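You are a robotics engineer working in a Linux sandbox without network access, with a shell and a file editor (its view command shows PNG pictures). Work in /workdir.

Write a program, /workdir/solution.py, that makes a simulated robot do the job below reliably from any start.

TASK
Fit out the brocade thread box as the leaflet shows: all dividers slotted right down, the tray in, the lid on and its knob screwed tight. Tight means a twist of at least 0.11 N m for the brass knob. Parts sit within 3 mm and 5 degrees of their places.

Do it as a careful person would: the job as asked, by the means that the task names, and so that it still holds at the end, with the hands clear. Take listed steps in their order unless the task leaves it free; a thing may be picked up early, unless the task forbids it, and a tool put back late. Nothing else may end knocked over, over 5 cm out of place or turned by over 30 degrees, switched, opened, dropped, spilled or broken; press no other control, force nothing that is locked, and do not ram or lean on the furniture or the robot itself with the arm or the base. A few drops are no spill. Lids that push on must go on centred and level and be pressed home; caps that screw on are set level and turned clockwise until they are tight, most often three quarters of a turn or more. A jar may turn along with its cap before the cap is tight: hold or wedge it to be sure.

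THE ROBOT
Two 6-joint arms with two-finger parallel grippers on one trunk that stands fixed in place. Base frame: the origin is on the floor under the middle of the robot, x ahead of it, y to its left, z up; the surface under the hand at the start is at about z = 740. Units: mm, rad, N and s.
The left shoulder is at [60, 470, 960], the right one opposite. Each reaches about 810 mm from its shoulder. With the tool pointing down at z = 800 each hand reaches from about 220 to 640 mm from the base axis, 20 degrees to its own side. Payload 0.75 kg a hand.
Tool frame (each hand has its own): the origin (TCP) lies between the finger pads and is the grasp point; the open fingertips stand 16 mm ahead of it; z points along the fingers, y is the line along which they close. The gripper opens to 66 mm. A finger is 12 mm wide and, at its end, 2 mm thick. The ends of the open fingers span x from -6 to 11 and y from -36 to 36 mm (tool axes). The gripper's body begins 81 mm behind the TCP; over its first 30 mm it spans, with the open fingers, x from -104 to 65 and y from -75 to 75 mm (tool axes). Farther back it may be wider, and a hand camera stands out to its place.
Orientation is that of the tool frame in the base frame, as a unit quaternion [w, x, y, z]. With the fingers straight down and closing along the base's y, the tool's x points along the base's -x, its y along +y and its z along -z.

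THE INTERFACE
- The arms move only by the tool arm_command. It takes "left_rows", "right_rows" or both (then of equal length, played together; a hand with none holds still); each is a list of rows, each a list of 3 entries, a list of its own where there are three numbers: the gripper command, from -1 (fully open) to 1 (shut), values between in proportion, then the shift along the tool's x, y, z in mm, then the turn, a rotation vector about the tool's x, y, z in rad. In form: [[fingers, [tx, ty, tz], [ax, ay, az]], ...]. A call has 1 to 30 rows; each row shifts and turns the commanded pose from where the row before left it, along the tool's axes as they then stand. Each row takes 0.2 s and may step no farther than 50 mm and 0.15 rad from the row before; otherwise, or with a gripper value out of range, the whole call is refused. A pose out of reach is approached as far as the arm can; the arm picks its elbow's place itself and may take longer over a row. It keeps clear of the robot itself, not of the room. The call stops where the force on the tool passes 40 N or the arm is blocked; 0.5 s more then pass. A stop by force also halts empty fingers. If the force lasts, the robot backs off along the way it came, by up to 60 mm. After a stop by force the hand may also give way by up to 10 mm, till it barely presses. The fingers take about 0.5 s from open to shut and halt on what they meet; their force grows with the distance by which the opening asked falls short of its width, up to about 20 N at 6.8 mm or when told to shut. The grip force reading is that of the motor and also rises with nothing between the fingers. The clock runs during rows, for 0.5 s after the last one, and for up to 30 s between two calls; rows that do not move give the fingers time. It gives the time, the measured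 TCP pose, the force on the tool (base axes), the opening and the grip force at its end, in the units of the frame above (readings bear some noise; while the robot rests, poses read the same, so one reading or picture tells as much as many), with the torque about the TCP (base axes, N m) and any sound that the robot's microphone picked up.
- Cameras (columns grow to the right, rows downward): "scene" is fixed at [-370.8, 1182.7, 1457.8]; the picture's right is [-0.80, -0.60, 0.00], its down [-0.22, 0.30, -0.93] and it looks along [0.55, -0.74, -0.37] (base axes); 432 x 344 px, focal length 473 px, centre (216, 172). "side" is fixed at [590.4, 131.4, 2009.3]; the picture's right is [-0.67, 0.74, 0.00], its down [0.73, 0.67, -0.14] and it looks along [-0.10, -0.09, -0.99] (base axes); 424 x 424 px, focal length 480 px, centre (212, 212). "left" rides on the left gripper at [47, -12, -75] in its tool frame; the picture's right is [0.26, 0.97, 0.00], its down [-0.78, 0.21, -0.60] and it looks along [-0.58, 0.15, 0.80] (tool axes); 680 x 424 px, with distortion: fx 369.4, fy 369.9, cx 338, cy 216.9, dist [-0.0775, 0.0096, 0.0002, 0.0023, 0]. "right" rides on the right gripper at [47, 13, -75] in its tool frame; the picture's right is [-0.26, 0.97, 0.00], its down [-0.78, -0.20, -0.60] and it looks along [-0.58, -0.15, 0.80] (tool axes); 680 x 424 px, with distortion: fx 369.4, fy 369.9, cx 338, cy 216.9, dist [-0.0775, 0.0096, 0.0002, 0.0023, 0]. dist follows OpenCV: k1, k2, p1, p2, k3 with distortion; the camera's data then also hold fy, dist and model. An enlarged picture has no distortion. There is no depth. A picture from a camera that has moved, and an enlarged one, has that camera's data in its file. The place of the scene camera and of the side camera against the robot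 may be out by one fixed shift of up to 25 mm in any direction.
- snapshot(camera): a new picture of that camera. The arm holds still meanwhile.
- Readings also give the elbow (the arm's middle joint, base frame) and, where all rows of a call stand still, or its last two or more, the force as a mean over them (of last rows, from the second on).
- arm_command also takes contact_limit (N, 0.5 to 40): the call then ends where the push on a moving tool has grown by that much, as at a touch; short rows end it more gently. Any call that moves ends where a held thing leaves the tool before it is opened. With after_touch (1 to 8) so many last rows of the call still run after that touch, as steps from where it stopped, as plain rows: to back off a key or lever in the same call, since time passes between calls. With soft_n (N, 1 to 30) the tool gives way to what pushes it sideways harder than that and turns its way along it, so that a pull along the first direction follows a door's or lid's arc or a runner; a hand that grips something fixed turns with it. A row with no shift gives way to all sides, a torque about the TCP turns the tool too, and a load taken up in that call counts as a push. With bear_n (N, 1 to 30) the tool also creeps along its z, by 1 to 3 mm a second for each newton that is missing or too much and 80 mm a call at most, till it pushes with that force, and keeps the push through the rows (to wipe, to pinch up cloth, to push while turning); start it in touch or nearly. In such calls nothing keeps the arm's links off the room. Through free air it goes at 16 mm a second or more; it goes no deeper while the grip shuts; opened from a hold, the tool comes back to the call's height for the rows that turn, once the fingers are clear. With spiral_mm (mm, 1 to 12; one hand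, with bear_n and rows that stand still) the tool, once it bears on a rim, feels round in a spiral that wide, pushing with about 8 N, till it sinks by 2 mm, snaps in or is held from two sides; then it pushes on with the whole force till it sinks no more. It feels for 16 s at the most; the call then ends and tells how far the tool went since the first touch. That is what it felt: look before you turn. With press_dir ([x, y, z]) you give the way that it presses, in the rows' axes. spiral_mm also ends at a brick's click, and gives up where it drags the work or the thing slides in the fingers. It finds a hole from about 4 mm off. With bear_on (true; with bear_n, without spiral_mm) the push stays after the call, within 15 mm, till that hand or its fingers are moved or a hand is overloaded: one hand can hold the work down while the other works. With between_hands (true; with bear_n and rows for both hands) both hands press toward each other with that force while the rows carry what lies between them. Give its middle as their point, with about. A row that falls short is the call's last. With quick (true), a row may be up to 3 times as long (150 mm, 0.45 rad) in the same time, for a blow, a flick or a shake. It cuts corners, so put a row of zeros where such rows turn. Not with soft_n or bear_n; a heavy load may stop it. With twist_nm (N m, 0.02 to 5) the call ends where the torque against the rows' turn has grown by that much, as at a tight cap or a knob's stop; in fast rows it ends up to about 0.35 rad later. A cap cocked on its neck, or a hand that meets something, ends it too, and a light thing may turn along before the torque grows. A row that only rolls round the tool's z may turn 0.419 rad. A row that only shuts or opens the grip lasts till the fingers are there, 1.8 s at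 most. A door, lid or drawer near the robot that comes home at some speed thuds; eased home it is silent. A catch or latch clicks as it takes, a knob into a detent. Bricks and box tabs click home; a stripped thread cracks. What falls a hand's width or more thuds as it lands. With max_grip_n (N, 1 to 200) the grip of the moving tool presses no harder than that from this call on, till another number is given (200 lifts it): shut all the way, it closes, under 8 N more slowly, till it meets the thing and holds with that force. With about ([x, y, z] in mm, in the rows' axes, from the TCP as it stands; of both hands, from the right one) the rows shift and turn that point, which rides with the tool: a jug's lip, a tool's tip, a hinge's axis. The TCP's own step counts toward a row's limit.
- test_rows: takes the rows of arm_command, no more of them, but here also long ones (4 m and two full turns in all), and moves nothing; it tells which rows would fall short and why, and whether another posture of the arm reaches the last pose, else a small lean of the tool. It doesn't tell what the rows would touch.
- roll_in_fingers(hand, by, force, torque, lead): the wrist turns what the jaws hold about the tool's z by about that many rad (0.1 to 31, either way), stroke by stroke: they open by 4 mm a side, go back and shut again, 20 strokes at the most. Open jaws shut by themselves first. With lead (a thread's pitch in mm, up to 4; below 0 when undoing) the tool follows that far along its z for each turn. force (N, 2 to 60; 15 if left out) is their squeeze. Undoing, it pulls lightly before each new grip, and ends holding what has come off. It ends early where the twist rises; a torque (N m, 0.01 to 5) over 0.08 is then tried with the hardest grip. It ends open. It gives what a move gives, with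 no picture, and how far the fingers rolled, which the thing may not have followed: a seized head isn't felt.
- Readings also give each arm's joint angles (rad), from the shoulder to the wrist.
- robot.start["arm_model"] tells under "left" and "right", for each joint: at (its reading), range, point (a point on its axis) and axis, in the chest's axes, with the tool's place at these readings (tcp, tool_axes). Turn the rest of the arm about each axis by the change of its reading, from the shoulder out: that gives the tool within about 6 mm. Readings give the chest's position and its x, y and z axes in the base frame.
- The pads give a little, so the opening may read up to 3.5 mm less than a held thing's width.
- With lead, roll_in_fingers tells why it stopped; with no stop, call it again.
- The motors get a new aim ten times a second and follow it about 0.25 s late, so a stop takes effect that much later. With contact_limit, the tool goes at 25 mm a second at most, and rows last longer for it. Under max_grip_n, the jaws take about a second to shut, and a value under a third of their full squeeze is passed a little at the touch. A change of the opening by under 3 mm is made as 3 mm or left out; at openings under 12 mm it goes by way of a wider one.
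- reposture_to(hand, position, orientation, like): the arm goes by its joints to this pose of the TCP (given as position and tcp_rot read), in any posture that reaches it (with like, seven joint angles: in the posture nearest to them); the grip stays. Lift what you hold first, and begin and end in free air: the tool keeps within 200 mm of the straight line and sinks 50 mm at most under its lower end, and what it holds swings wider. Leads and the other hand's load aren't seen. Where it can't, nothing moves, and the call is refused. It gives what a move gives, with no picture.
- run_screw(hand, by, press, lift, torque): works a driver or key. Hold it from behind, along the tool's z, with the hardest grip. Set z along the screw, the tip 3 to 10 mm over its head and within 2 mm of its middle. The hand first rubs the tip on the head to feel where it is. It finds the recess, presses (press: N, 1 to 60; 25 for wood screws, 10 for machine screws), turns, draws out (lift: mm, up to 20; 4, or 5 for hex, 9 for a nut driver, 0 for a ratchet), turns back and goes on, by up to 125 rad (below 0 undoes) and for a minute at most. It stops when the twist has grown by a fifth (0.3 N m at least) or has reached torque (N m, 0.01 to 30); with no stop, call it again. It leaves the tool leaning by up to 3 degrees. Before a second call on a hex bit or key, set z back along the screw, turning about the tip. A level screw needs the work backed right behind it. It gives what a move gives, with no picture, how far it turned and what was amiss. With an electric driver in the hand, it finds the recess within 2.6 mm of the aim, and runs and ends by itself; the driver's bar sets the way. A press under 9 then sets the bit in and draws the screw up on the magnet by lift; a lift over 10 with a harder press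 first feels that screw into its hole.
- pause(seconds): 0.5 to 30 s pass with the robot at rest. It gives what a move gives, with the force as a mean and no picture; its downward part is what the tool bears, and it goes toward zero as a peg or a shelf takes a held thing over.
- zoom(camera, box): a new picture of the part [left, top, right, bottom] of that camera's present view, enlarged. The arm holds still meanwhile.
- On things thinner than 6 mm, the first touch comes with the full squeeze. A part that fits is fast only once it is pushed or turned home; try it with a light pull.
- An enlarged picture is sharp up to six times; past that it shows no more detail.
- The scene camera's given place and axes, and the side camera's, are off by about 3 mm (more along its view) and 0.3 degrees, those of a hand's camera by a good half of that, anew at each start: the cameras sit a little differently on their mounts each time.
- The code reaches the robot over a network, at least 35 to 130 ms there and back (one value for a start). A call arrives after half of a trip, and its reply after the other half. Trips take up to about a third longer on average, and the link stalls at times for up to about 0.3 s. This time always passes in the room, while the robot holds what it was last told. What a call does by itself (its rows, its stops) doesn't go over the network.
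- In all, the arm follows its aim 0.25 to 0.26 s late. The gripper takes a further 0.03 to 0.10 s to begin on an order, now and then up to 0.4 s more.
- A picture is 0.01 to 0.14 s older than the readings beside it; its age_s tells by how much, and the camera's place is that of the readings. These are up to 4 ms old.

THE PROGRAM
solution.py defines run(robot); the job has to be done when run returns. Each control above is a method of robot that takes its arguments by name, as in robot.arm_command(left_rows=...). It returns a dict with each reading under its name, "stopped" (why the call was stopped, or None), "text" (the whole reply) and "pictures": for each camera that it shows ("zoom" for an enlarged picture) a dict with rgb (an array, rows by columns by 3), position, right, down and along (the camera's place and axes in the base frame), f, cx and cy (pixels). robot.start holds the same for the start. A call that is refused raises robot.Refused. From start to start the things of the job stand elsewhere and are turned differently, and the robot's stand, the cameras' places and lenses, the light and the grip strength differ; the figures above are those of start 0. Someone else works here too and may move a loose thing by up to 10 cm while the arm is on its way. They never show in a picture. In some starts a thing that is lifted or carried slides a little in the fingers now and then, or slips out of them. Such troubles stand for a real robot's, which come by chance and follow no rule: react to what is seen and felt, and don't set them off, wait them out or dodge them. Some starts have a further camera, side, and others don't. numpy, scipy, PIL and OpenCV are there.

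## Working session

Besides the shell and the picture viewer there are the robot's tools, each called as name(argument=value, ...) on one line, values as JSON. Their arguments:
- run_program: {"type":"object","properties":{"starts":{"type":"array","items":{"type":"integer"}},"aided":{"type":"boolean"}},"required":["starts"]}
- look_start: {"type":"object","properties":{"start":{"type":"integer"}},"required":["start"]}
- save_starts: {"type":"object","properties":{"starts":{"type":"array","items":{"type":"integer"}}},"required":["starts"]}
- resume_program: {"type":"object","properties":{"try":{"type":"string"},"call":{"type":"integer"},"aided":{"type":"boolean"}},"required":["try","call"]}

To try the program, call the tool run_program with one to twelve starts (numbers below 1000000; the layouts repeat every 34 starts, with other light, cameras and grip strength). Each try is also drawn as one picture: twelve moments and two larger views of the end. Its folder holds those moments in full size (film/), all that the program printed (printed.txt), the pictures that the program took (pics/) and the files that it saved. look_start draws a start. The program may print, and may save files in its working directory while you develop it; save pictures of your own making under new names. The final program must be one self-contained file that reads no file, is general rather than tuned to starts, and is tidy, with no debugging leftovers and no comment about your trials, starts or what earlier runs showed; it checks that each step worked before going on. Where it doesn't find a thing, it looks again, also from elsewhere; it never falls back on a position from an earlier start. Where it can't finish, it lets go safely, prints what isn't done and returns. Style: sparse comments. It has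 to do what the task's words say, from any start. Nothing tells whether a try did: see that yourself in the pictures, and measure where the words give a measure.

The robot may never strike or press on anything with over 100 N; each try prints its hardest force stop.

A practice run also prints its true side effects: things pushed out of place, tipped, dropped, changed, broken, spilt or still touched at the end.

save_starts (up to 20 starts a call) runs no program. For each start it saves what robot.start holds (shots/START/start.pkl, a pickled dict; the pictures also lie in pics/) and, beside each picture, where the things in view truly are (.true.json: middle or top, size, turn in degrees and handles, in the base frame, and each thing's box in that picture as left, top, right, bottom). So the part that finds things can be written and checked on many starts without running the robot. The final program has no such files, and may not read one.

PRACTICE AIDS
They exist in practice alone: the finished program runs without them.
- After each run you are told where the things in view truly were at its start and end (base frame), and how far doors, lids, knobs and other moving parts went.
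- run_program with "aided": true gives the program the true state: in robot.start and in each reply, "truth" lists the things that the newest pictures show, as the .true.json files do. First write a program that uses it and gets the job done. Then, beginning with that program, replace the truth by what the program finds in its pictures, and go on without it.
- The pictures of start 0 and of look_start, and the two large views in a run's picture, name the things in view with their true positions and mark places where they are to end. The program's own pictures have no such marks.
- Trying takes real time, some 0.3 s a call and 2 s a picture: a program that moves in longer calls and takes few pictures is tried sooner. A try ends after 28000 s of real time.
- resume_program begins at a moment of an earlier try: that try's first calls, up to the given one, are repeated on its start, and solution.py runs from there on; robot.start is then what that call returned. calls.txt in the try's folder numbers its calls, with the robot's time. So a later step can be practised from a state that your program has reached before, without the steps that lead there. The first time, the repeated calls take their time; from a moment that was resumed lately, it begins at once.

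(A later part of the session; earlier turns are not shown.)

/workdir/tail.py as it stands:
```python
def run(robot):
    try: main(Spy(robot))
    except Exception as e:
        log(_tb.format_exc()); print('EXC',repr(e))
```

```bash
cd /workdir; P=runs/051_start1003/pics; grep -c -E "zoom|snapshot" runs/051_start1003/calls.txt; ls $P | grep -c png; python3 - <<'E'
from PIL import Image
P='runs/051_start1003/pics/'
a=Image.open(P+'561_left.png').crop((220,60,460,210)).resize((960,600),Image.LANCZOS)
b=Image.open(P+'564_left.png').crop((220,10,460,160)).resize((960,600),Image.LANCZOS)
m=Image.new('RGB',(960,1200));m.paste(a,(0,0));m.paste(b,(0,600));m.save('/tmp/m2.png')
E
ls runs/051_start1003/film; cat src/e_cell.py
```

```text
89
93
00_0s.png
01_40s.png
02_76s.png
03_114s.png
04_184s.png
05_257s.png
06_322s.png
07_445s.png
08_617s.png
09_763s.png
10_891s.png
11_1027s.png


# ---------------------------------------------------------------- the work cell

BOARD_TOP, BOARD_HEIGHT, LID_REST, TIPS = 746., 6., 12., 16.
CLEAR = BOARD_TOP + BOX[2] + 80
# The board's outline in the frame of its rack, whose x points toward the box.
BOARD = np.array([(-140., -190.), (660., 190.)])
OVERVIEWS = {'right': ((520, -20), (380, -140), (470, -320)), 'left': ((520, 20), (360, 140), (500, 300))}
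# For each part that is searched for: the steps in mm and degrees, the slack in pixels, and the least score, count and tint.
SEARCH = {'box': (10, 6, 7, .7, 170, -9), 'tray': (10, 6, 7, .42, 130, .2), 'lid': (10, 6, 7, .58, 70, 1.4),
          'knob': (4, 180, 3, .55, 18, -9), 'long': (6, 4, 5, .66, 120, .12)}
COUNTS = {'long': 2, 'cross': 3, 'low': 3}


class Thing:
    """A part and its pose, which is kept against whatever carries it: an arm, another thing or nothing."""

    def __init__(self, kind, T=np.eye(4), carrier=None):
        self.kind, self.hold, self.shape, self.carrier = kind, kind, SHAPES[kind], carrier
        self.resting, self.done, self.origin = True, False, T
        self.put(T)

    @property
    def T(self):
        return self.rel if self.carrier is None else self.carrier.T @ self.rel

    @property
    def p(self):
        return self.T[:3, 3]

    def put(self, T):
        self.rel = T if self.carrier is None else inv(self.carrier.T) @ T

    def attach(self, carrier):
        T, self.carrier = self.T, carrier
        self.put(T)

    def corners(self):
        return apply(self.T, self.shape.corners)


def gap(a, b, shifts=np.zeros(3)):
    """The distance between two things' footprints, with the first moved by each of the shifts."""
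    axes = np.vstack([level(t.T)[:3, :2].T for t in (a, b)])
    A, B, moved = a.corners() @ axes.T, b.corners() @ axes.T, shifts @ axes.T
    return np.maximum(A.min(0) + moved - B.max(0), B.min(0) - A.max(0) - moved).max(-1)


def grid(lo, hi, step, z=0.):
    return np.array(list(product(np.arange(lo[0], hi[0], step), np.arange(lo[1], hi[1], step), [z])), float)


def level(T, height=0.):
    """T set upright about the point at that height."""
    return turned(apply(T, (0, 0, height)) - height * UP, yaw_of(T))


def doubt(view, T, mm, deg):
    """The covariance of a pose T that comes from not knowing the camera's."""
    return carried(spread(mm, deg), inv(view.T) @ T)


def calibrate(arms, sightings, places):
    """Finds the arms' errors and the places where the box has stood, and how far each sighting is off.

    A sighting is an arm, its joints, the number of the place, the box in the camera's frame and the covariance of that."""
    n = len(ERRORS)
    weights = [np.linalg.cholesky(np.linalg.inv(cov + carried(spread(.35, .07), Z))).T for *_, Z, cov in sightings]

    def unpack(x):
        errors = {arm: x[i * n:i * n + n] * ERRORS for i, arm in enumerate(arms)}
        return errors, [turned((u, v, BOARD_TOP + 2 * x[2 * n]), yaw) for u, v, yaw in x[2 * n + 1:].reshape(-1, 3)]

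    def misses(x):
        errors, boxes = unpack(x)
        return np.array([W @ offset(arm.camera(q, errors[arm]) @ Z, boxes[k])
                         for (arm, q, k, Z, _), W in zip(sightings, weights)])

    x = np.concatenate([arm.errors / ERRORS for arm in arms] + [[0]] + [np.r_[T[:2, 3], yaw_of(T)] for T in places])
    x = least_squares(lambda x: np.r_[misses(x).ravel(), x[:2 * n + 1]], x, loss='soft_l1', f_scale=2., max_nfev=12).x
    errors, places[:] = unpack(x)
    for arm in arms:
        arm.errors = errors[arm]
    return np.linalg.norm(misses(x), axis=1)


class Cell:
    """The two arms and what they know of the things on the board."""

    def __init__(self, robot):
        self.robot = robot
        self.left, self.right = self.arms = [Arm(robot, name) for name in HANDS]
        self.things, self.rack, self.floor = [], None, BOARD_TOP
        self.box, self.tray, self.lid, self.knob = (Thing(kind) for kind in ('box', 'tray', 'lid', 'knob'))
        self.sightings, self.places, self.rest, self.watched = [], [], None, None
        self.left.mate, self.right.mate = self.right, self.left

    def nearer(self, p):
        return self.left if p[1] > 0 else self.right

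    def of_kind(self, kind):
        return [t for t in self.things if t.kind == kind]

    def inside(self, P):
        """How far within the board's outline the points are."""
        P = apply(inv(self.rack.T), P)[..., :2]
        return np.minimum(P - BOARD[0], BOARD[1] - P).min(-1)

    def ground(self, thing, P):
        """The height of what a thing stands on at each of these places; one that has fallen may be on the box or the lid."""
        z = np.full(len(P), self.floor) - (BOARD_HEIGHT * (self.inside(P) < -8) if self.rack else 0)
        if thing is self.lid:
            z[np.linalg.norm((P - self.rest.p)[:, :2], axis=1) < 50 if self.rest else ...] = self.floor + LID_REST
        if self.rest and thing in (self.tray, self.lid, self.knob):
            under, size = (self.lid, LID) if thing is self.knob else (self.box, BOX)
            z[(np.abs(apply(inv(under.T), P)[:, :2]) < size[:2] / 2).all(1)] = under.p[2] + size[2]
        return z

    def grounded(self, view, thing, T):
        """The pose T of a standing thing, moved along the sight line to the height of what it stands on."""
        z, top = self.ground(thing, T[None, :3, 3])[0], thing.shape.corners[-1, 2]
        point = apply(T, top * UP)
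        T = pose(view.on_plane(view.project(point), z + top)[0] - point) @ T
        return level(T, RAIL[2] / 2 if thing.kind in DIVIDERS else top)

    def rise(self, arm, z=CLEAR):
        T = arm.tool(arm.goal)
        if T[2, 3] < z - 1:
            arm.glide(arm.drawn_in(raised(T, z - T[2, 3])), 25, 0, 0)

    def park(self, *arms):
        for arm in arms:
            T = pose(arm.shoulder + [230, -40 * arm.side, 90], pointing(0))
            if np.linalg.norm(arm.T[:3, 3] - T[:3, 3]) > 30:
                self.rise(arm)
                arm.travel(T)

    def survey(self, arm, aim, turn=0., distance=520., steep=62.):
        """A picture of the board about that point."""
        self.park(arm.mate)
        self.rise(arm)
        p = np.r_[aim[:2], BOARD_TOP]
        poses = [arm.viewpoint(p, arm.bearing(p) + np.radians(turn), np.radians(steep - i), distance) for i in range(0, 25, 6)]
        arm.travel(next((T for T in poses if arm.stretch(T) < REACH - 5 and arm.can(T)), arm.drawn_in(poses[2])))
        return arm.look()

    def measure(self, view, thing, own=(2., 1.5), camera=(1.5, .4), tries=2, T=None, more=()):
        """Fits a thing that lies about at T. own is a covariance, or mm and degrees along the board."""
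        T = thing.T if T is None else T
        if np.ndim(own) == 1:
            own = spread([own[0], own[0], .4], [.15, .15, own[1]])
        hiding = [(t.shape.blocks, t.T) for t in self.things if t is not thing] + [(GRIPPER, view.other)]
        return fit([view, *more], thing.shape, T, own + doubt(view, T, *camera), hiding, tries)

    def spot(self, view, thing, near=None):
        """The pose at which a view best shows a thing standing on the board, or None."""
        step, turn, slack, score, count, tinted = SEARCH[thing.kind]
        spots = grid((200, -600), (820, 560), step)
        spots[:, 2] = self.ground(thing, spots)
        if near is not None:
            spots = spots[np.linalg.norm((spots - near)[:, :2], axis=1) < 70]
        if self.rack:
            spots = spots[(self.inside(spots) > -70) & (apply(inv(self.rack.T), spots)[:, 1] < BOARD[1, 1] + 10)]
        best, high = Fit(None, None), spots[:, 2] > self.floor + LID_REST + 1
        for places, aloft in ((spots[~high], False), (spots[high], True)):
            for T in islice(sweep(view, thing.shape, places, np.radians(np.arange(0, 180, turn)), slack), 8):
                found = self.measure(view, thing, (.6 * step, min(.6 * turn, 4)), (3., .8) if self.places else (6., 2.), T=T)
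                if not found.good(score, count) or found.score * found.count <= best.score * best.count:
                    continue
                # The brocade has round flowers of the knob's size and colour.
                if aloft and thing is self.knob and speckle(view, apply(found.T, KNOB[1] * UP), 9.) > .03:
                    continue
                if thing.shape.hue is None or tint(view, thing.shape, found.T) @ thing.shape.hue > tinted:
                    best = found
        return best.T

    def searching(self, thing, views):
        """Pictures in which to look for a thing: those at hand, where it last was, and then all over."""
        yield from views
        for turn in (0, 25, -25):
            if thing in self.things:
                yield self.survey(self.nearer(thing.p), thing.p, turn)
            for arm in self.arms[::1 if thing.kind == 'long' else -1]:
                for aim in OVERVIEWS[arm.name]:
                    yield self.survey(arm, aim, turn)

    def find(self, thing, views=()):
        """Finds a thing that stands on the board; a second look, aimed at it, has to bear it out."""
        for view in self.searching(thing, views):
            T = self.spot(view, thing)
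            if T is not None:
                view = self.survey(self.nearer(T[:3, 3]), T[:3, 3], 0, 300 if thing is self.knob else 450)
                T = self.spot(view, thing, T[:3, 3])
            if T is not None:
                thing.put(self.grounded(view, thing, T))
                if thing not in self.things:
                    self.things.append(thing)
                return view
        raise Trouble(f'the {thing.kind} was not found')

    def cards_beside(self, view, T):
        """The dividers, as worth, kind and pose, that best fill a row of slots in which one of them stands at T."""
        fits, sure = {}, {0: level(T)}
        for slot in sorted(range(-7, 8), key=abs):
            near = min(sure, key=lambda s: abs(s - slot))
            for kind in COUNTS:
                found = self.measure(view, Thing(kind), (1.5, .5), (1., .3), T=sure[near] @ pose((0, 40 * (slot - near), 0)))
                worth = found.score * min(found.count / 40, 1) + .5 * min(tint(view, SHAPES[kind], found.T) @ HUES[kind], .3)
                fits[slot, kind] = worth, kind, level(found.T)
            worth, _, U = max((fits[slot, kind] for kind in COUNTS), key=lambda f: f[0])
            if worth > .65:
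                sure[slot] = U
        kinds, rows = [kind for kind, n in COUNTS.items() for _ in range(n)], []
        for first in range(-7, 1):
            table = [[fits[first + i, kind] for kind in kinds] for i in range(len(kinds))]
            order = linear_sum_assignment([[-f[0] for f in line] for line in table])[1]
            rows.append([line[k] for line, k in zip(table, order)])
        return max(rows, key=lambda row: sum(f[0] for f in row))

    def find_rack(self, views=()):
        """Finds the dividers, and from their row the rack and the board."""
        first = Thing('long')
        view = self.find(first, views)
        self.things.remove(first)
        for turn, least in ((0, .62), (-20, .55), (20, .5), (-40, .45), (0, .42), (None, .4)):
            cards = self.cards_beside(view, self.measure(view, first, (4., 1.5)).T)
            log('cards', [(round(float(w), 2), k) for w, k, _ in cards])  #dev
            worths = np.array([card[0] for card in cards])
            if worths.min() > least and np.median(worths) > .65:
                places, weights = np.array([T[:3, 3] for _, _, T in cards]), worths ** 2
                along, middle = np.polyfit(RACK_SLOTS, places, 1, w=weights)
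                T = turned(np.r_[middle[:2], self.floor], np.arctan2(-along[0], along[1]))
                self.rack = Thing('rack', T if apply(inv(T), self.box.p)[0] > 0 else T @ turned((0, 0, 0), np.pi))
                self.things.append(self.rack)
                self.things += [Thing(kind, T @ pose((0, y, 0)), self.rack) for (_, kind, _), y in zip(cards, RACK_SLOTS)]
                return
            if turn is not None:
                aim = max([first.p] + [T[:3, 3] for w, _, T in cards if w > .65], key=lambda p: p[0]) - (185, 0, 0)
                view = self.survey(self.nearer(aim), aim, turn, 480, 52)
        raise Trouble('the dividers were not all found')

    def calibration_views(self, arm, box):
        target, way = box.p + 50 * UP, arm.bearing(box.p)
        for turn, elevation, distance, roll in ((0, 50, 360, 0), (-28, 42, 380, 25), (0, 36, 300, -40), (0, 66, 290, 55),
                                                (30, 52, 320, 0), (10, 68, 380, -50), (-10, 48, 470, 45), (0, 58, 240, -10)):
            for flatter in (0, 8, 16, 24):
                T = arm.viewpoint(target, way + np.radians(turn), np.radians(elevation - flatter), distance, np.radians(roll))
                if T[2, 3] > BOARD_TOP + 150 and arm.stretch(T) < REACH - 10 and arm.joints(T) is not None:
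                    yield T
                    break

    def calibrate(self):
        """Looks at the box from several postures of each arm and works out the arms' errors."""
        box, least = self.box, 3 if self.places else 5
        for _ in range(3):
            sightings, places = list(self.sightings), self.places + [box.T]
            for arm in self.arms:
                self.park(arm.mate)
                self.rise(arm)
                for T in islice(self.calibration_views(arm, Thing('box', box.T)), 6 if self.places else 8):
                    arm.travel(T)
                    view = arm.look()
                    seen = sum(s[0] is arm for s in sightings)
                    found = self.measure(view, box, camera=(4., 1.2) if seen > 1 else (8., 3.), tries=4)
                    if found.good(.66, 120):
                        sightings.append((arm, view.q, len(self.places), inv(view.T) @ found.T, found.cov))
                        if seen < 2:
                            calibrate(self.arms, sightings, places)
                            box.put(places[-1])
            if sightings:
                sightings = [s for s, miss in zip(sightings, calibrate(self.arms, sightings, places)) if miss < 6]
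            if all(sum(s[0] is arm and s[2] == len(self.places) for s in sightings) >= least for arm in self.arms):
                calibrate(self.arms, sightings, places)
                if self.places:
                    self.rack.put(places[0] @ inv(self.places[0]) @ self.rack.T)
                box.put(places[-1])
                self.floor, self.sightings, self.places = box.p[2], sightings, places
                return
            self.find(box)
        raise Trouble('the cameras could not be matched to the arms')

    def look_around(self):
        views = {}
        for arm in self.arms:
            views[arm] = [self.survey(arm, aim) for aim in OVERVIEWS[arm.name][::-1]]
            arm.find_mount(views[arm])
        self.find(self.box, views[self.right][::-1] + views[self.left][::-1])
        self.calibrate()
        for arm in self.arms:
            for view in views[arm]:
                view.T = arm.camera(view.q)
        self.find_rack(views[self.left] + views[self.right])
        for thing in (self.tray, self.lid, self.knob):
            self.find(thing, views[self.right] + views[self.left])
        for thing in (self.box, self.tray, self.lid, self.knob):
            thing.attach(self.rack)
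        self.rest = copy(self.lid)
```

View /tmp/m2.png

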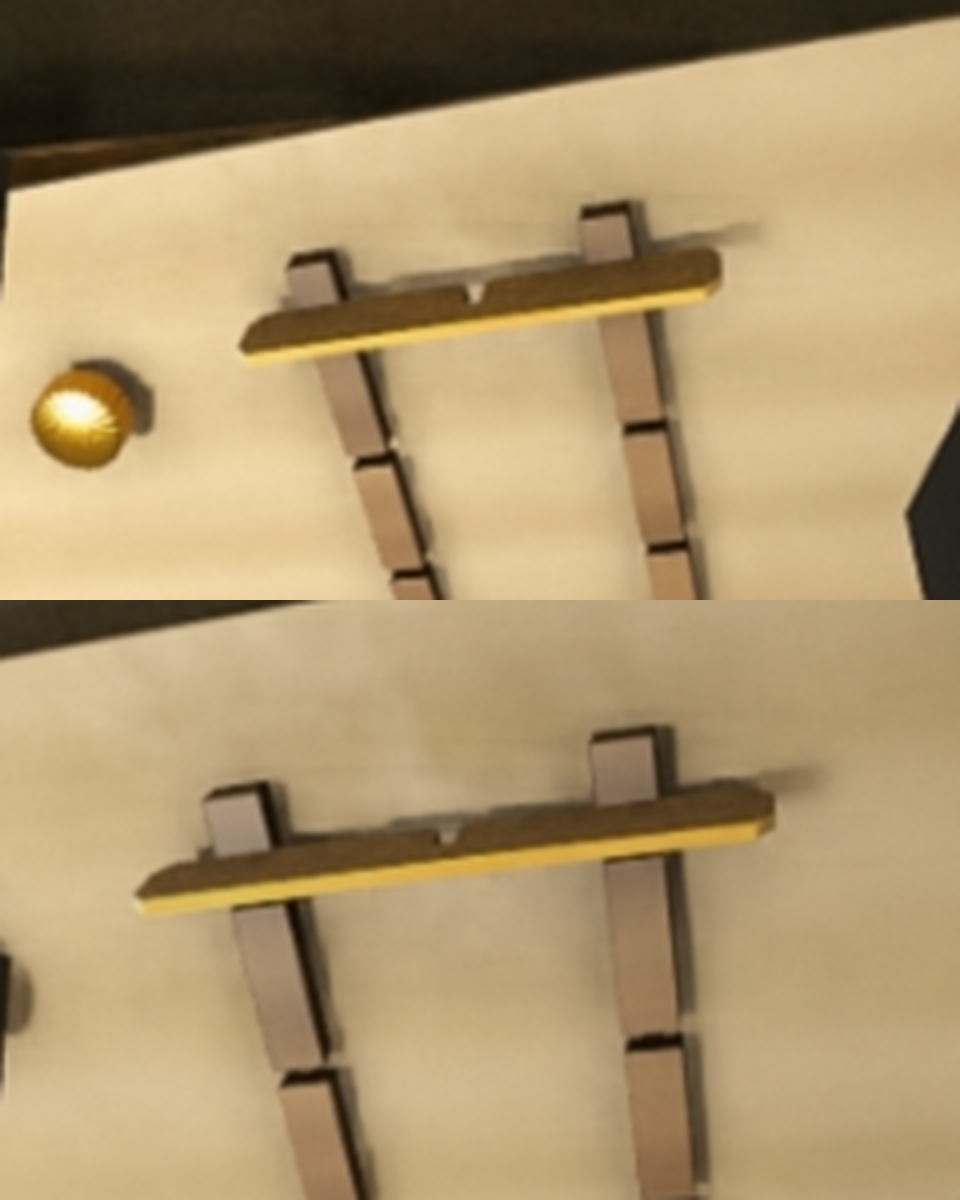

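```bash
cd /workdir; grep -l "slipped" runs/*/log.txt runs/*/printed.txt 2>/dev/null; echo; for f in $(grep -l "slipped" runs/*/log.txt 2>/dev/null); do echo "## $f"; grep -B6 -m2 "slipped" $f | cut -c1-170 | grep -v settle | tail -8; done; cat mk.sh mkfinal.sh; cat exp_fin.py exp.py | head -60
```

```text
runs/033_start109/log.txt
runs/038_start142/log.txt
runs/043_start149/log.txt
runs/049_start158/log.txt
runs/049_start162/log.txt
runs/051_start1003/printed.txt

## runs/033_start109/log.txt
--
  File "solution.py", line 791, in roll
    stopped = self.rows([[0, 0, sink / n, 0, 0, angle / n]] * n, **options)['stopped']
              ~~~~~~~~~^^^^^^^^^^^^^^^^^^^^^^^^^^^^^^^^^^^^^^^^^^^^^^^^^^^^
  File "solution.py", line 1820, in _r
    r = _rows(self, rows, **o)
  File "solution.py", line 707, in rows
    raise Slipped(f'a part slipped out of the {self.name} hand')
## runs/038_start142/log.txt
 993.3 c492 at grasp [-0.3  1.2 -1.2] [-0.1 -0.1  0.1]
 994.3 c493 shut 5.0 [ 3.5  2.3 -0.4]
 997.1 c494 lift 5.0 [ 6.6 -1.4  8.1] [ 0.1  0.8 -0.3] [ 4.5  3.  -3.6]
 998.9 c495 STOPPED arm_command stopped in row 5 (right hand): the held thing left the tool; the commanded pose is now the measured one
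 998.9 c495 TEXT arm_command heard: thud
 998.9 c495 LOST a part slipped out of the right hand
## runs/043_start149/log.txt
--
  File "solution.py", line 724, in follow
    stopped = self.rows(rows[i:i + 30], **options)['stopped']
              ~~~~~~~~~^^^^^^^^^^^^^^^^^^^^^^^^^^^
  File "solution.py", line 1947, in _r
    r = _rows(self, rows, **o)
  File "solution.py", line 707, in rows
    raise Slipped(f'a part slipped out of the {self.name} hand')
## runs/049_start158/log.txt
 326.9 c176 at grasp [ 0.2  0.8 -0.4] [-0.2 -0.   0.1]
 327.9 c177 shut 25.0 [ 1.1  1.2 -0.8]
 330.8 c178 lift 25.0 [ 0.9 -1.6  1.4] [-0.3  0.2  0.1] [-0.9 -0.2  0.2]
 332.2 c179 STOPPED arm_command stopped in row 5 (right hand): the held thing left the tool; the commanded pose is now the measured one
 332.2 c179 LOST a part slipped out of the right hand
## runs/049_start162/log.txt
--
  File "solution.py", line 724, in follow
    stopped = self.rows(rows[i:i + 30], **options)['stopped']
              ~~~~~~~~~^^^^^^^^^^^^^^^^^^^^^^^^^^^
  File "solution.py", line 1988, in _r
    r = _rows(self, rows, **o)
  File "solution.py", line 707, in rows
    raise Slipped(f'a part slipped out of the {self.name} hand')
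#!/bin/sh
# usage: mk.sh [expfile] [statefile]
cd /workdir; cat src/[a-g]_*.py tools/hook.py ${1:-exp.py} tail.py > solution.py
[ -n "$2" ] && echo "STATE='$(cat $2)'" >> solution.py
python3 -m py_compile solution.py
#!/bin/sh
cd /workdir; cat src/[a-g]_*.py | grep -v '#dev' > solution.py; python3 -m py_compile solution.py
def main(robot):
    c = restore(robot, STATE)
    for t in c.things: t.__dict__.setdefault('hold', t.kind)
    try: c.finish()
    except Trouble: log(_tb.format_exc()); print('trouble')
    c.tidy_up()
main = run
```

```bash
cd /workdir; cat src/a_geom.py src/b_shapes.py
```

```text
"""Fits out the brocade thread box: dividers, tray, lid and knob, in the leaflet's order."""
from copy import copy
from functools import cache
from itertools import islice, product

import cv2
import numpy as np
from scipy.optimize import least_squares, linear_sum_assignment
from scipy.spatial.transform import Rotation

UP = np.array([0., 0., 1.])
HANDS = ('left', 'right')


# ---------------------------------------------------------------- geometry

def unit(v):
    v = np.asarray(v, float)
    return v / np.maximum(np.linalg.norm(v, axis=-1, keepdims=True), 1e-9)


def wrap(angle, period=2 * np.pi):
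    return (angle + period / 2) % period - period / 2


def rot(v):
    return cv2.Rodrigues(np.asarray(v, float))[0]


def rotvec(R):
    return Rotation.from_matrix(R).as_rotvec()


def square(axes):
    """The rotation whose columns are nearest to these three axes."""
    u, _, v = np.linalg.svd(np.array(axes, float).T)
    return u @ v


def pose(p=(0, 0, 0), R=None):
    T = np.eye(4)
    T[:3, 3] = p
    if R is not None:
        T[:3, :3] = R
    return T


def shifted(T, shifts):
    poses = np.tile(T, (len(shifts), 1, 1))
    poses[:, :3, 3] += shifts
    return poses


def about(point, turn):
    return pose(point, rot(turn)) @ pose(-np.asarray(point, float))


def turned(p, yaw):
    return pose(p, rot([0, 0, yaw]))


def inv(T):
    return pose(-T[:3, :3].T @ T[:3, 3], T[:3, :3].T)


def apply(T, P):
    return np.asarray(P, float) @ T[:3, :3].T + T[:3, 3]


def yaw_of(T):
    return np.arctan2(T[1, 0], T[0, 0])


def nudge(T, d):
    """T shifted by d[:3] and turned by d[3:], both in its own axes."""
    return T @ pose(d[:3], rot(d[3:]))


def offset(A, B):
    """The d for which nudge(A, d) is B."""
    D = inv(A) @ B
    return np.r_[D[:3, 3], rotvec(D[:3, :3])]


def raised(T, dz):
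    return pose((0, 0, dz)) @ T


def between(A, B, s):
    R = A[:3, :3]
    return pose(A[:3, 3] + s * (B[:3, 3] - A[:3, 3]), R @ rot(s * rotvec(R.T @ B[:3, :3])))


def pointing(yaw, lean=0., tip=0.):
    """Tool axes for fingers that point down and lean toward yaw; tip leans them along their closing line."""
    return rot([0, 0, yaw]) @ np.diag([-1., 1., -1.]) @ rot([0, -lean, 0]) @ rot([tip, 0, 0])


def spread(mm, deg):
    """Covariance of a pose from its standard deviations."""
    return np.diag(np.r_[np.ones(3) * mm, np.radians(np.ones(3) * deg)] ** 2)


def carried(cov, M):
    """The covariance of T @ M, given that of T."""
    A = np.zeros((6, 6))
    A[:3, :3] = A[3:, 3:] = M[:3, :3].T
    A[:3, 3:] = M[:3, :3].T @ np.cross(np.eye(3), M[:3, 3]).T
    return A @ cov @ A.T


# ---------------------------------------------------------------- the parts

BOX = np.array([200., 140., 78.])
WALL, FLOOR, LEDGE, LINER = 5., 4., 44., 5.
TRAY = np.array([188., 128., 26.])
TRAY_WALL, TRAY_FLOOR, SPINE_TOP = 3., 3., 25.
CARD, SLOT, MOUTH, CORNER = 3., 3.8, 2.5, 4.
LID, PLUG, STUD = np.array([206., 146., 10.]), 6., 10.
KNOB, NECK = (26., 18.), 6.
RAIL, RAILS_AT, RACK_SLOTS = (12., 320., 12.), (-38., 38.), np.arange(-140., 141., 40.)
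LONG_AT, CROSS_AT = (-21.5, 21.5), (-47., 0., 47.)
BRIGHT = unit([1, 1, 1])
HUES = {'long': unit([1, -.7, -.3]), 'cross': unit([-1, .6, .4]), 'low': unit([.7, .3, -1]), 'tray': unit([-1, 0, 1]),
        'knob': unit([.8, .2, -1])}


class Shape:
    """Edges of a part as points, each with the two faces that meet there, and the blocks that hide them."""

    def __init__(self, hue=None, creases=.5, dark=False):
        self.hue, self.creases, self.dark, self.rows, self.blocks = hue, creases, dark, [], []

    def edge(self, a, b, n1, n2, convex=True, key=None, step=4., weight=1., tinted=True):
        a, b, n1, n2 = (np.array(v, float) for v in (a, b, n1, n2))
        t = unit(b - a)
        into = unit(np.cross(n1, t))
        into *= np.sign(into @ n2) * (-1 if convex else 1)
        n = max(1, int(np.linalg.norm(b - a) / step + .47))
        key = np.zeros(3) if key is None else key
        hue = self.hue if tinted and self.hue is not None else np.zeros(3)
        for s in (np.arange(n) + .5) / n:
            self.rows.append(np.r_[a + s * (b - a), t, n1, n2, into, key, hue, weight])

    def ring(self, hx, hy, z, n1, outward, **more):
        for sx, sy in ((1, 0), (-1, 0), (0, 1), (0, -1)):
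            c, d = np.array([sx * hx, sy * hy, z]), np.array([abs(sy) * hx, abs(sx) * hy, 0])
            self.edge(c - d, c + d, n1, (sx * outward, sy * outward, 0), **more)

    def posts(self, hx, hy, z0, z1, convex=True, **more):
        s = 1 if convex else -1
        for sx in (-1, 1):
            for sy in (-1, 1):
                self.edge((sx * hx, sy * hy, z0), (sx * hx, sy * hy, z1), (s * sx, 0, 0), (0, s * sy, 0), convex, **more)

    def drum(self, r, z0, z1, weight=1., sides=24):
        ring = [rot([0, 0, 2 * np.pi * i / sides])[:, 0] for i in range(sides)]
        for a, b, c in zip(ring, ring[1:] + ring[:1], ring[2:] + ring[:2]):
            self.edge(r * a + z1 * UP, r * b + z1 * UP, UP, unit(a + b), weight=weight)
            self.edge(r * a + z0 * UP, r * b + z0 * UP, -UP, unit(a + b), weight=weight / 2)
            self.edge(r * b + z0 * UP, r * b + z1 * UP, unit(a + b), unit(b + c), step=2., weight=weight)
        self.block((-.7 * r, -.7 * r, z0), (.7 * r, .7 * r, z1))

    def block(self, lo, hi):
        self.blocks.append(np.sort([lo, hi], axis=0))

    def shell(self, size, wall, floor):
        hx, hy, h = size[0] / 2, size[1] / 2, size[2]
        self.block((-hx, -hy, 0), (hx, hy, floor))
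        for s in (-1, 1):
            self.block((s * hx, -hy, 0), (s * (hx - wall), hy, h))
            self.block((-hx, s * hy, 0), (hx, s * (hy - wall), h))

    def card(self, length, z0, z1, slots, depth, corner):
        """An upright card along x; slots are cut from above if depth > 0, else from below."""
        h = length / 2

        def side(z, d):
            line = [(-h + corner, z)]
            for x in slots if d else ():
                m = np.sign(d) * MOUTH
                line += [(x - SLOT / 2 - MOUTH, z), (x - SLOT / 2, z - m), (x - SLOT / 2, z - d),
                         (x + SLOT / 2, z - d), (x + SLOT / 2, z - m), (x + SLOT / 2 + MOUTH, z)]
            return line + [(h - corner, z)]
        loop = (side(z0, min(depth, 0)) + [(h, z0 + corner), (h, z1 - corner)]
                + side(z1, max(depth, 0))[::-1] + [(-h, z1 - corner), (-h, z0 + corner)])
        for (xa, za), (xb, zb) in zip(loop, loop[1:] + loop[:1]):
            if np.hypot(xb - xa, zb - za) < 4.5:
                continue
            n = unit([zb - za, 0, xa - xb])
            for s in (-1, 1):
                y = s * CARD / 2
                self.edge((xa, y, za), (xb, y, zb), n, (0, s, 0), key=BRIGHT if n[2] > .9 else None,
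                          step=4. if abs(n[2]) > .9 else 2.5)
        self.block((-h, -CARD / 2, z0), (h, CARD / 2, z1))

    def done(self):
        r = np.array(self.rows)
        self.points, self.tangents, self.n1, self.n2, self.into, self.keys, self.hues = np.split(r[:, :21], 7, axis=1)
        self.weights = r[:, 21]
        self.blocks = np.array(self.blocks, float)
        lo, hi = self.points.min(0), self.points.max(0)
        self.corners = np.array([(x, y, z) for x in (lo[0], hi[0]) for y in (lo[1], hi[1]) for z in (lo[2], hi[2])])
        return self


def box_shape():
    s = Shape()
    hx, hy, h = BOX[0] / 2, BOX[1] / 2, BOX[2]
    ix, iy = hx - WALL, hy - WALL
    s.ring(hx, hy, h, UP, 1, key=BRIGHT, step=5.)
    s.ring(ix, iy, h, UP, -1, key=BRIGHT, step=5.)
    s.ring(hx, hy, 0, -UP, 1, step=10., weight=.5)
    s.posts(hx, hy, 0, h, step=8.)
    s.shell(BOX, WALL, FLOOR)
    for e in (-1, 1):
        x = e * (ix - LINER)
        cuts = (-iy - SLOT / 2,) + LONG_AT + (iy + SLOT / 2,)
        for a, b in zip(cuts, cuts[1:]):
            s.edge((x, a + 5, LEDGE), (x, b - 5, LEDGE), UP, (-e, 0, 0), key=BRIGHT, step=6.)
            s.edge((e * ix, a + 5, LEDGE), (e * ix, b - 5, LEDGE), UP, (-e, 0, 0), False, key=BRIGHT, step=6.)
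            s.block((x, a + SLOT / 2, 0), (e * ix, b - SLOT / 2, LEDGE))
        for y in LONG_AT:
            for d in (-1, 1):
                s.edge((x, y + d * SLOT / 2, FLOOR + 6), (x, y + d * SLOT / 2, LEDGE - 4), (-e, 0, 0), (0, -d, 0), step=5.)
    return s.done()


def tray_shape():
    s = Shape(HUES['tray'])
    hx, hy, h = TRAY[0] / 2, TRAY[1] / 2, TRAY[2]
    s.ring(hx, hy, h, UP, 1, key=BRIGHT, step=5.)
    s.ring(hx - TRAY_WALL, hy - TRAY_WALL, h, UP, -1, key=BRIGHT, step=5.)
    s.ring(hx - TRAY_WALL, hy - TRAY_WALL, TRAY_FLOOR, UP, -1, convex=False, key=BRIGHT, step=8., weight=.7)
    s.ring(hx, hy, 0, -UP, 1, step=8., weight=.7, tinted=False)
    s.posts(hx, hy, 0, h, tinted=False)
    s.shell(TRAY, TRAY_WALL, TRAY_FLOOR)
    s.card(TRAY[0] - 2 * TRAY_WALL, TRAY_FLOOR, SPINE_TOP, CROSS_AT, 11., CORNER)
    return s.done()


def lid_shape():
    s = Shape(-BRIGHT, creases=0., dark=True)
    hx, hy = LID[:2] / 2 - .2
    s.ring(hx, hy, LID[2], UP, 1, step=5.)
    s.ring(hx, hy, PLUG, -UP, 1, step=5., weight=.3)
    s.block((-hx, -hy, PLUG), (hx, hy, LID[2]))
    return s.done()


def knob_shape():
    s = Shape(HUES['knob'], creases=0.)
    s.drum(KNOB[0] / 2 + .3, NECK, KNOB[1] - 1.7)
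    return s.done()


def rack_shape():
    s = Shape(-BRIGHT)
    ends = np.r_[-RAIL[1] / 2, np.repeat(RACK_SLOTS, 2) + np.tile([-2, 2], len(RACK_SLOTS)), RAIL[1] / 2]
    w, h = RAIL[0] / 2, RAIL[2]
    for x, (a, b) in product(RAILS_AT, ends.reshape(-1, 2)):
        for e, y in ((-1, a), (1, b)):
            s.edge((x + e * w, a, h), (x + e * w, b, h), UP, (e, 0, 0), key=BRIGHT, step=7.)
            s.edge((x + e * w, a, 0), (x + e * w, b, 0), -UP, (e, 0, 0), step=12., weight=.4)
            if abs(y) == RAIL[1] / 2:
                s.edge((x - w, y, h), (x + w, y, h), UP, (0, e, 0), key=BRIGHT, step=2.)
        s.block((x - w, a, 0), (x + w, b, h))
    return s.done()


def fingers_shape():
    """The outline of the open fingertips as their own hand's camera sees it, in the tool's frame."""
    s = Shape(-BRIGHT)
    for e in (-1, 1):
        s.edge((8, 33 * e, 15.85), (0, 33 * e, 15.9), (0, -e, 0), UP, step=.7)
        s.edge((8.65, 35 * e, 14), (15.45, 50 * e, -20), (1, 0, .3), (-.5, e, .5), step=2.4)
    s.block((-6, -36, 0), (-5, -35, 1))
    return s.done()


def divider_shape(kind):
    s = Shape(HUES[kind])
    length, height, slots, depth = DIVIDERS[kind]
    s.card(length, 0., height, slots, depth, CORNER)
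    return s.done()


DIVIDERS = {'long': (189., 40., CROSS_AT, 20.), 'cross': (129., 40., LONG_AT, -20.), 'low': (121., 22., (0.,), -11.)}
SHAPES = {'fingers': fingers_shape(), 'box': box_shape(), 'tray': tray_shape(), 'lid': lid_shape(), 'knob': knob_shape(),
          'rack': rack_shape(), **{kind: divider_shape(kind) for kind in DIVIDERS}}

# The solid parts of a hand that holds something thin, in the tool's frame.
GRIPPER = np.array([[(-9, -9, -8), (11, 9, 17)], [(-16, -22, -40), (20, 22, -8)], [(-22, -35, -60), (24, 35, -40)],
                    [(-28, -45, -81), (30, 45, -60)], [(-104, -75, -220), (65, 75, -81)]], float)
```

```bash
cd /workdir; cat src/c_vision.py
```

```text
# ---------------------------------------------------------------- vision

# What the left hand's fingers cover of its own camera's view, at unit distance; the right hand is its mirror image.
OPEN_FINGERS = ([(-1.1, -.28), (-.29, -.35), (-.28, -.2), (-.74, .7), (-1.1, .7)],
                [(.3, -.19), (1.1, .2), (1.1, .7), (.4, .7), (.25, -.08)])
SHUT_FINGERS = ([(.02, -.26), (-.62, -.14), (-.78, .3), (-1., .7), (1.1, .7), (.86, .1), (.48, .03)],)


class View:
    """A picture with its camera's pose T; hidden marks the pixels that the hand's own fingers cover."""

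    def __init__(self, pic):
        self.rgb = np.asarray(pic['rgb'], np.float32)
        self.h, self.w = self.rgb.shape[:2]
        self.f = np.array([pic['f'], pic.get('fy', pic['f'])], float)
        self.c = np.array([pic['cx'], pic['cy']], float) - .5
        self.dist = np.array(pic.get('dist', np.zeros(5)), float)
        self.T = pose(pic['position'], square([pic['right'], pic['down'], pic['along']]))
        self.hidden = np.zeros((self.h, self.w), np.uint8)
        self.smooth = cv2.GaussianBlur(self.rgb, (0, 0), .7)
        self.light = np.percentile(self.rgb[::4, ::4].mean(2), 85)
        self.maps = {}

    def hide_fingers(self, hand, opening):
        for outline in (OPEN_FINGERS if opening > 8 else ()) + (SHUT_FINGERS if opening < 60 else ()):
            corners = np.array(outline) * [100 if hand == 'left' else -100, 100]
            cv2.fillPoly(self.hidden, [np.int32(self.pixels(np.c_[corners, np.full(len(corners), 100.)]))], 1)

    def pixels(self, C):
        """Pixels of points given in the camera's frame."""
        n = np.clip(C[..., :2] / np.maximum(C[..., 2:], 1.), -1.8, 1.8)
        if self.dist.any():
            k1, k2, p1, p2, k3 = self.dist
            x, y = n[..., 0], n[..., 1]
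            r = x * x + y * y
            n = np.stack([x * k + 2 * p1 * x * y + p2 * (r + 2 * x * x), y * k + p1 * (r + 2 * y * y) + 2 * p2 * x * y], -1)
        return n * self.f + self.c

    def project(self, P):
        return self.pixels(apply(inv(self.T), P))

    def on_plane(self, uv, z):
        K = np.array([[self.f[0], 0, self.c[0]], [0, self.f[1], self.c[1]], [0, 0, 1]])
        n = cv2.undistortPoints(np.asarray(uv, float).reshape(-1, 1, 2), K, self.dist)[:, 0]
        d = np.c_[n, np.ones(len(n))] @ self.T[:3, :3].T
        return self.T[:3, 3] + d * ((z - self.T[2, 3]) / np.minimum(d[:, 2:], -1e-3))

    def clear(self, uv, margin=3):
        x, y = np.round(uv[..., 0]).astype(int), np.round(uv[..., 1]).astype(int)
        ok = (x >= margin) & (x < self.w - margin) & (y >= margin) & (y < self.h - margin)
        return ok & (self.hidden[np.clip(y, 0, self.h - 1), np.clip(x, 0, self.w - 1)] == 0)


def blocked(eye, P, blocks, slack=.4):
    """Which of the points P lie behind one of the blocks, seen from eye."""
    d = eye - P
    d = np.where(np.abs(d) < 1e-9, 1e-9, d)[:, None]
    a, b = (blocks[:, 0] + slack - P[:, None]) / d, (blocks[:, 1] - slack - P[:, None]) / d
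    near, far = np.minimum(a, b).max(2), np.maximum(a, b).min(2)
    return ((near < far) & (far > 0) & (near < 1)).any(1)


def showing(shape, eye):
    """Which of a shape's edge points show from an eye in its frame, and how squarely their two faces look at it."""
    look = unit(eye - shape.points)
    c1, c2 = (shape.n1 * look).sum(1), (shape.n2 * look).sum(1)
    ok = (np.maximum(c1, c2) > 0) & (np.abs((shape.tangents * look).sum(1)) < .97)
    if not shape.creases:
        ok &= np.minimum(c1, c2) <= 0
    return ok & ~blocked(eye, shape.points, shape.blocks), c1, c2


class Edges:
    """The edge points of a shape at pose T that a view should show; others are (blocks, pose) that may hide them."""

    def __init__(self, view, shape, T, others=()):
        ok, c1, c2 = showing(shape, apply(inv(T), view.T[:3, 3]))
        M = inv(view.T) @ T
        C = apply(M, shape.points)
        ok &= (C[:, 2] > 20) & view.clear(view.pixels(C))
        for blocks, U in others:
            ok &= ~blocked(apply(inv(U), view.T[:3, 3]), apply(inv(U) @ T, shape.points), blocks)
        P, c1, c2 = shape.points[ok], c1[ok], c2[ok]
        self.view, self.points, self.weights, self.dark = view, P, shape.weights[ok], shape.dark

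        def px(Q):
            return view.pixels(apply(M, Q))
        self.uv = px(P)
        self.along = unit(px(P + .1 * shape.tangents[ok]) - self.uv)
        normal = self.along[:, ::-1] * [1, -1]
        # Normals point toward the first face if it shows, else toward the part.
        toward = np.where((c1 > 0)[:, None], shape.into[ok], -shape.n1[ok])
        self.normal = normal * np.where((normal * (px(P + .1 * toward) - self.uv)).sum(1) < 0, -1, 1)[:, None]
        crease = (c1 > 0) & (c2 > 0)
        self.keys = np.where(crease[:, None], shape.keys[ok], shape.hues[ok])
        self.weights = self.weights * np.where(crease & ~shape.keys[ok].any(1), shape.creases, 1.)
        moves = [np.broadcast_to(e, P.shape) for e in np.eye(3)] + [np.cross(e, P) for e in np.eye(3)]
        self.J = np.stack([((px(P + 1e-3 * m) - self.uv) * self.normal).sum(1) * 1e3 for m in moves], 1)

    def profiles(self, reach):
        """Edge strength along each normal, -reach to reach pixels: on a scale up to 1, and as plain slope."""
        steps = np.arange(-reach - 1, reach + 2)
        at = (self.uv[:, None] + steps[:, None] * self.normal[:, None]).astype(np.float32)
        line = 0
        for k in (-3, -1.5, 0, 1.5, 3):
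            m = at + (k * self.along[:, None]).astype(np.float32)
            line = line + cv2.remap(self.view.smooth, m[..., 0], m[..., 1], cv2.INTER_LINEAR, borderMode=cv2.BORDER_REPLICATE) / 5
        slope = line[:, 2:] - line[:, :-2]
        g = slope / (line[:, 1:-1] + 25)
        size = np.linalg.norm(g, axis=2)
        lean = (g * self.keys[:, None]).sum(2)
        size = np.where(self.keys.any(1)[:, None], np.clip(4 * lean, 0, size), size)
        size *= self.view.clear(at[:, 1:-1], 1)
        strength = size ** 2 / (size ** 2 + .12 ** 2)
        if self.dark:
            # A glint or the pattern on a dark part has more dark beyond it; its outline has not.
            gray = np.pad(line.mean(2), ((0, 0), (3, 0)), 'edge')
            beyond = np.minimum(np.minimum(gray[:, :-5], gray[:, 1:-4]), gray[:, 2:-3])
            strength *= np.clip(beyond / self.view.light * 3 - .8, 0, 1)
        return strength, np.linalg.norm(slope, axis=2) * (size > .06)


class Fit:
    def __init__(self, T, cov, score=0., count=0, shown=0):
        self.T, self.cov, self.score, self.count, self.shown = T, cov, score, count, shown

    def good(self, score=.5, count=40):
        return self.score >= score and self.count >= count


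def peaks(slope):
    """Local maxima of the profiles, with their fractional offsets."""
    a, b, c = slope[:, :-2], slope[:, 1:-1], slope[:, 2:]
    top = (b > a) & (b >= c) & (b > 0)
    fraction = np.clip(.5 * (a - c) / np.minimum(a - 2 * b + c, -1e-6), -.5, .5)
    return np.pad(top, ((0, 0), (1, 1))), np.pad(fraction, ((0, 0), (1, 1)))


def vote(sets, centre, cov, rng):
    """The pose step, drawn from about centre, that puts most edge points on edges."""
    J = np.vstack([e.J for e in sets])
    w = np.concatenate([e.weights for e in sets])
    reach = int(np.clip(np.percentile(np.abs(J @ centre) + 3 * np.sqrt(((J @ cov) * J).sum(1)), 90), 5, 70))
    got = [e.profiles(reach) for e in sets]
    marks = np.pad(np.vstack([s * peaks(p)[0] for s, p in got]), ((0, 0), (12, 12)))
    rows, info = np.arange(len(J)), np.linalg.inv(cov)
    mean, now = centre, cov
    for _ in range(9):
        blur = float(np.clip(.35 * np.median(np.sqrt(((J @ now) * J).sum(1))), .9, 5))
        field = marks.copy()
        for k in range(1, int(2.5 * blur) + 1):
            near = np.exp(-.5 * (k / blur) ** 2) * marks
            field[:, k:] = np.maximum(field[:, k:], near[:, :-k])
            field[:, :-k] = np.maximum(field[:, :-k], near[:, k:])
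        D = mean + rng.standard_normal((700, 6)) @ np.linalg.cholesky(now).T
        at = np.clip(np.rint(D @ J.T).astype(int) + reach + 12, 0, field.shape[1] - 1)
        score = field[rows, at] @ w / w.sum() - .002 * (((D - centre) @ info) * (D - centre)).sum(1)
        best = D[np.argsort(-score)[:35]]
        mean, now = best.mean(0), 1.3 * np.cov(best.T) + .05 * now
    return mean


def fit(views, shape, T0, cov, others=(), tries=2):
    """Fits a shape's pose to the views, given that it lies at T0 with that covariance."""
    rng = np.random.default_rng(0)
    best, info = Fit(T0, cov), np.linalg.inv(cov)

    def edges(T):
        sets = [Edges(v, shape, T, others) for v in views]
        return [e for e in sets if len(e.uv)]
    for _ in range(tries):
        T = T0
        for scale in (1., .15):
            sets = edges(T)
            if sum(len(e.uv) for e in sets) < 12:
                return best
            T = nudge(T, vote(sets, np.zeros(6), cov * scale, rng))
        result = None
        for gate in (3., 2., 1.5, 1.2, 1.2):
            sets = edges(T)
            if not sets:
                break
            J = np.vstack([e.J for e in sets])
            w = np.concatenate([e.weights for e in sets])
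            strength, slope = (np.vstack(x) for x in zip(*[e.profiles(5) for e in sets]))
            top, frac = peaks(slope)
            where = np.arange(-5, 6) + frac
            scale = np.concatenate([np.full(len(e.uv), np.clip(e.view.f[0] / 900, 1, 1.6)) for e in sets])[:, None]
            merit = top * strength * np.exp(-.5 * (where / (gate * scale)) ** 2)
            rows, k = np.arange(len(J)), merit.argmax(1)
            miss, merit = where[rows, k], merit[rows, k]
            W = w * merit / 1.5 ** 2
            H = (J.T * W) @ J + info
            T = nudge(T, np.linalg.solve(H, J.T @ (W * miss) + info @ offset(T, T0)))
            result = Fit(T, np.linalg.inv(H), float(w @ merit / w.sum()), int((merit > .3).sum()), len(merit))
        if result and result.score > best.score:
            best = result
        if best.score > .75:
            break
    return best


def edge_maps(view, slack):
    """Edge strength in eight directions, widened by slack pixels."""
    if slack not in view.maps:
        log = np.log(view.smooth + 25)
        gx, gy = cv2.Sobel(log, -1, 1, 0) / 4, cv2.Sobel(log, -1, 0, 1) / 4
        full = np.sqrt((gx * gx + gy * gy).sum(2)) + 1e-6
        maps = []
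        for a in np.arange(8) * np.pi / 8:
            g = np.linalg.norm(gx * np.float32(np.cos(a)) + gy * np.float32(np.sin(a)), axis=2)
            m = (g * g / (g * g + .15 ** 2) * (g > .95 * full) * (view.hidden == 0)).astype(np.float32)
            m = cv2.dilate(cv2.blur(m, (3, 3)), np.ones((slack, slack), np.uint8))
            m = cv2.GaussianBlur(m, (0, 0), slack / 3)
            maps.append(m - .7 * cv2.blur(m, (8 * slack, 8 * slack)))
        view.maps[slack] = np.array(maps)
    return view.maps[slack]


def sweep(view, shape, spots, turns, slack):
    """The upright poses, among the spots and turns, at which the shape's edges best meet the picture's; best first."""
    spots = spots[view.clear(view.project(spots + shape.corners.mean(0)), -60)]
    tiles = np.floor(spots[:, :2] / 130) @ [1, 100]
    maps, found = edge_maps(view, slack), []
    for tile, turn in product(np.unique(tiles), turns):
        shifts = spots[tiles == tile]
        T = turned(shifts.mean(0), turn)
        keep = np.flatnonzero(showing(shape, apply(inv(T), view.T[:3, 3]))[0])
        keep = keep[::max(1, len(keep) // 80)]
        P, w = apply(T, shape.points[keep]), shape.weights[keep]
        d = view.project(P + shape.tangents[keep] @ T[:3, :3].T) - view.project(P)
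        way = np.rint(np.arctan2(d[:, 0], -d[:, 1]) * 8 / np.pi).astype(int) % 8
        uv = view.project(P + (shifts - T[:3, 3])[:, None])
        x, y = np.clip(np.rint(uv), 0, [view.w - 1, view.h - 1]).astype(int).transpose(2, 0, 1)
        score = (maps[way, y, x] * view.clear(uv)) @ w / w.sum()
        found += [(score[i], shifts[i], turn) for i in np.argsort(-score)[:40 // len(turns) + 1]]
    poses = []
    for _, p, turn in sorted(found, key=lambda f: -f[0]):
        if all(np.linalg.norm(p - T[:3, 3]) > 18 or abs(wrap(turn - yaw_of(T), np.pi)) > .2 for T in poses):
            poses.append(turned(p, turn))
            yield poses[-1]


def tint(view, shape, T):
    """How a shape at T differs from the ground around it, as the logarithm of the ratio of their colours."""
    rng = np.random.default_rng(0)
    blocks = shape.blocks[rng.integers(len(shape.blocks), size=300)]
    inner = blocks[:, 0] + (blocks[:, 1] - blocks[:, 0]) * rng.uniform(.15, .85, (300, 3))
    around = unit(rng.normal(size=(300, 3)) * [1, 1, 0]) * (np.abs(shape.corners[0, :2]).max() + rng.uniform(15, 60, (300, 1)))
    colours = []
    for P in (inner, around):
        uv = view.project(apply(T, P))
        x, y = np.rint(uv[view.clear(uv)]).astype(int).T
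        if len(x) < 30:
            return np.zeros(3)
        colours.append(np.log(view.smooth[y, x] + 8))
    bright = colours[1].sum(1) >= np.percentile(colours[1].sum(1), 50)
    return np.median(colours[0], axis=0) - np.median(colours[1][bright], axis=0)


def speckle(view, p, radius):
    """How finely the brightness varies within a level disc about p."""
    disc = np.array([(x, y, 0) for x, y in product(np.linspace(-1, 1, 31), repeat=2) if x * x + y * y < 1])
    uv = view.project(p + radius * disc)
    x, y = np.clip(np.rint(uv), 0, [view.w - 1, view.h - 1]).astype(int).T
    gray = view.smooth.mean(2)
    even = cv2.medianBlur(gray.astype(np.uint8), 2 * int(np.ptp(uv, axis=0).max() / 8 + 1) + 1).astype(float)
    return np.median((np.abs(gray - even) / (even + 25))[y, x])
```

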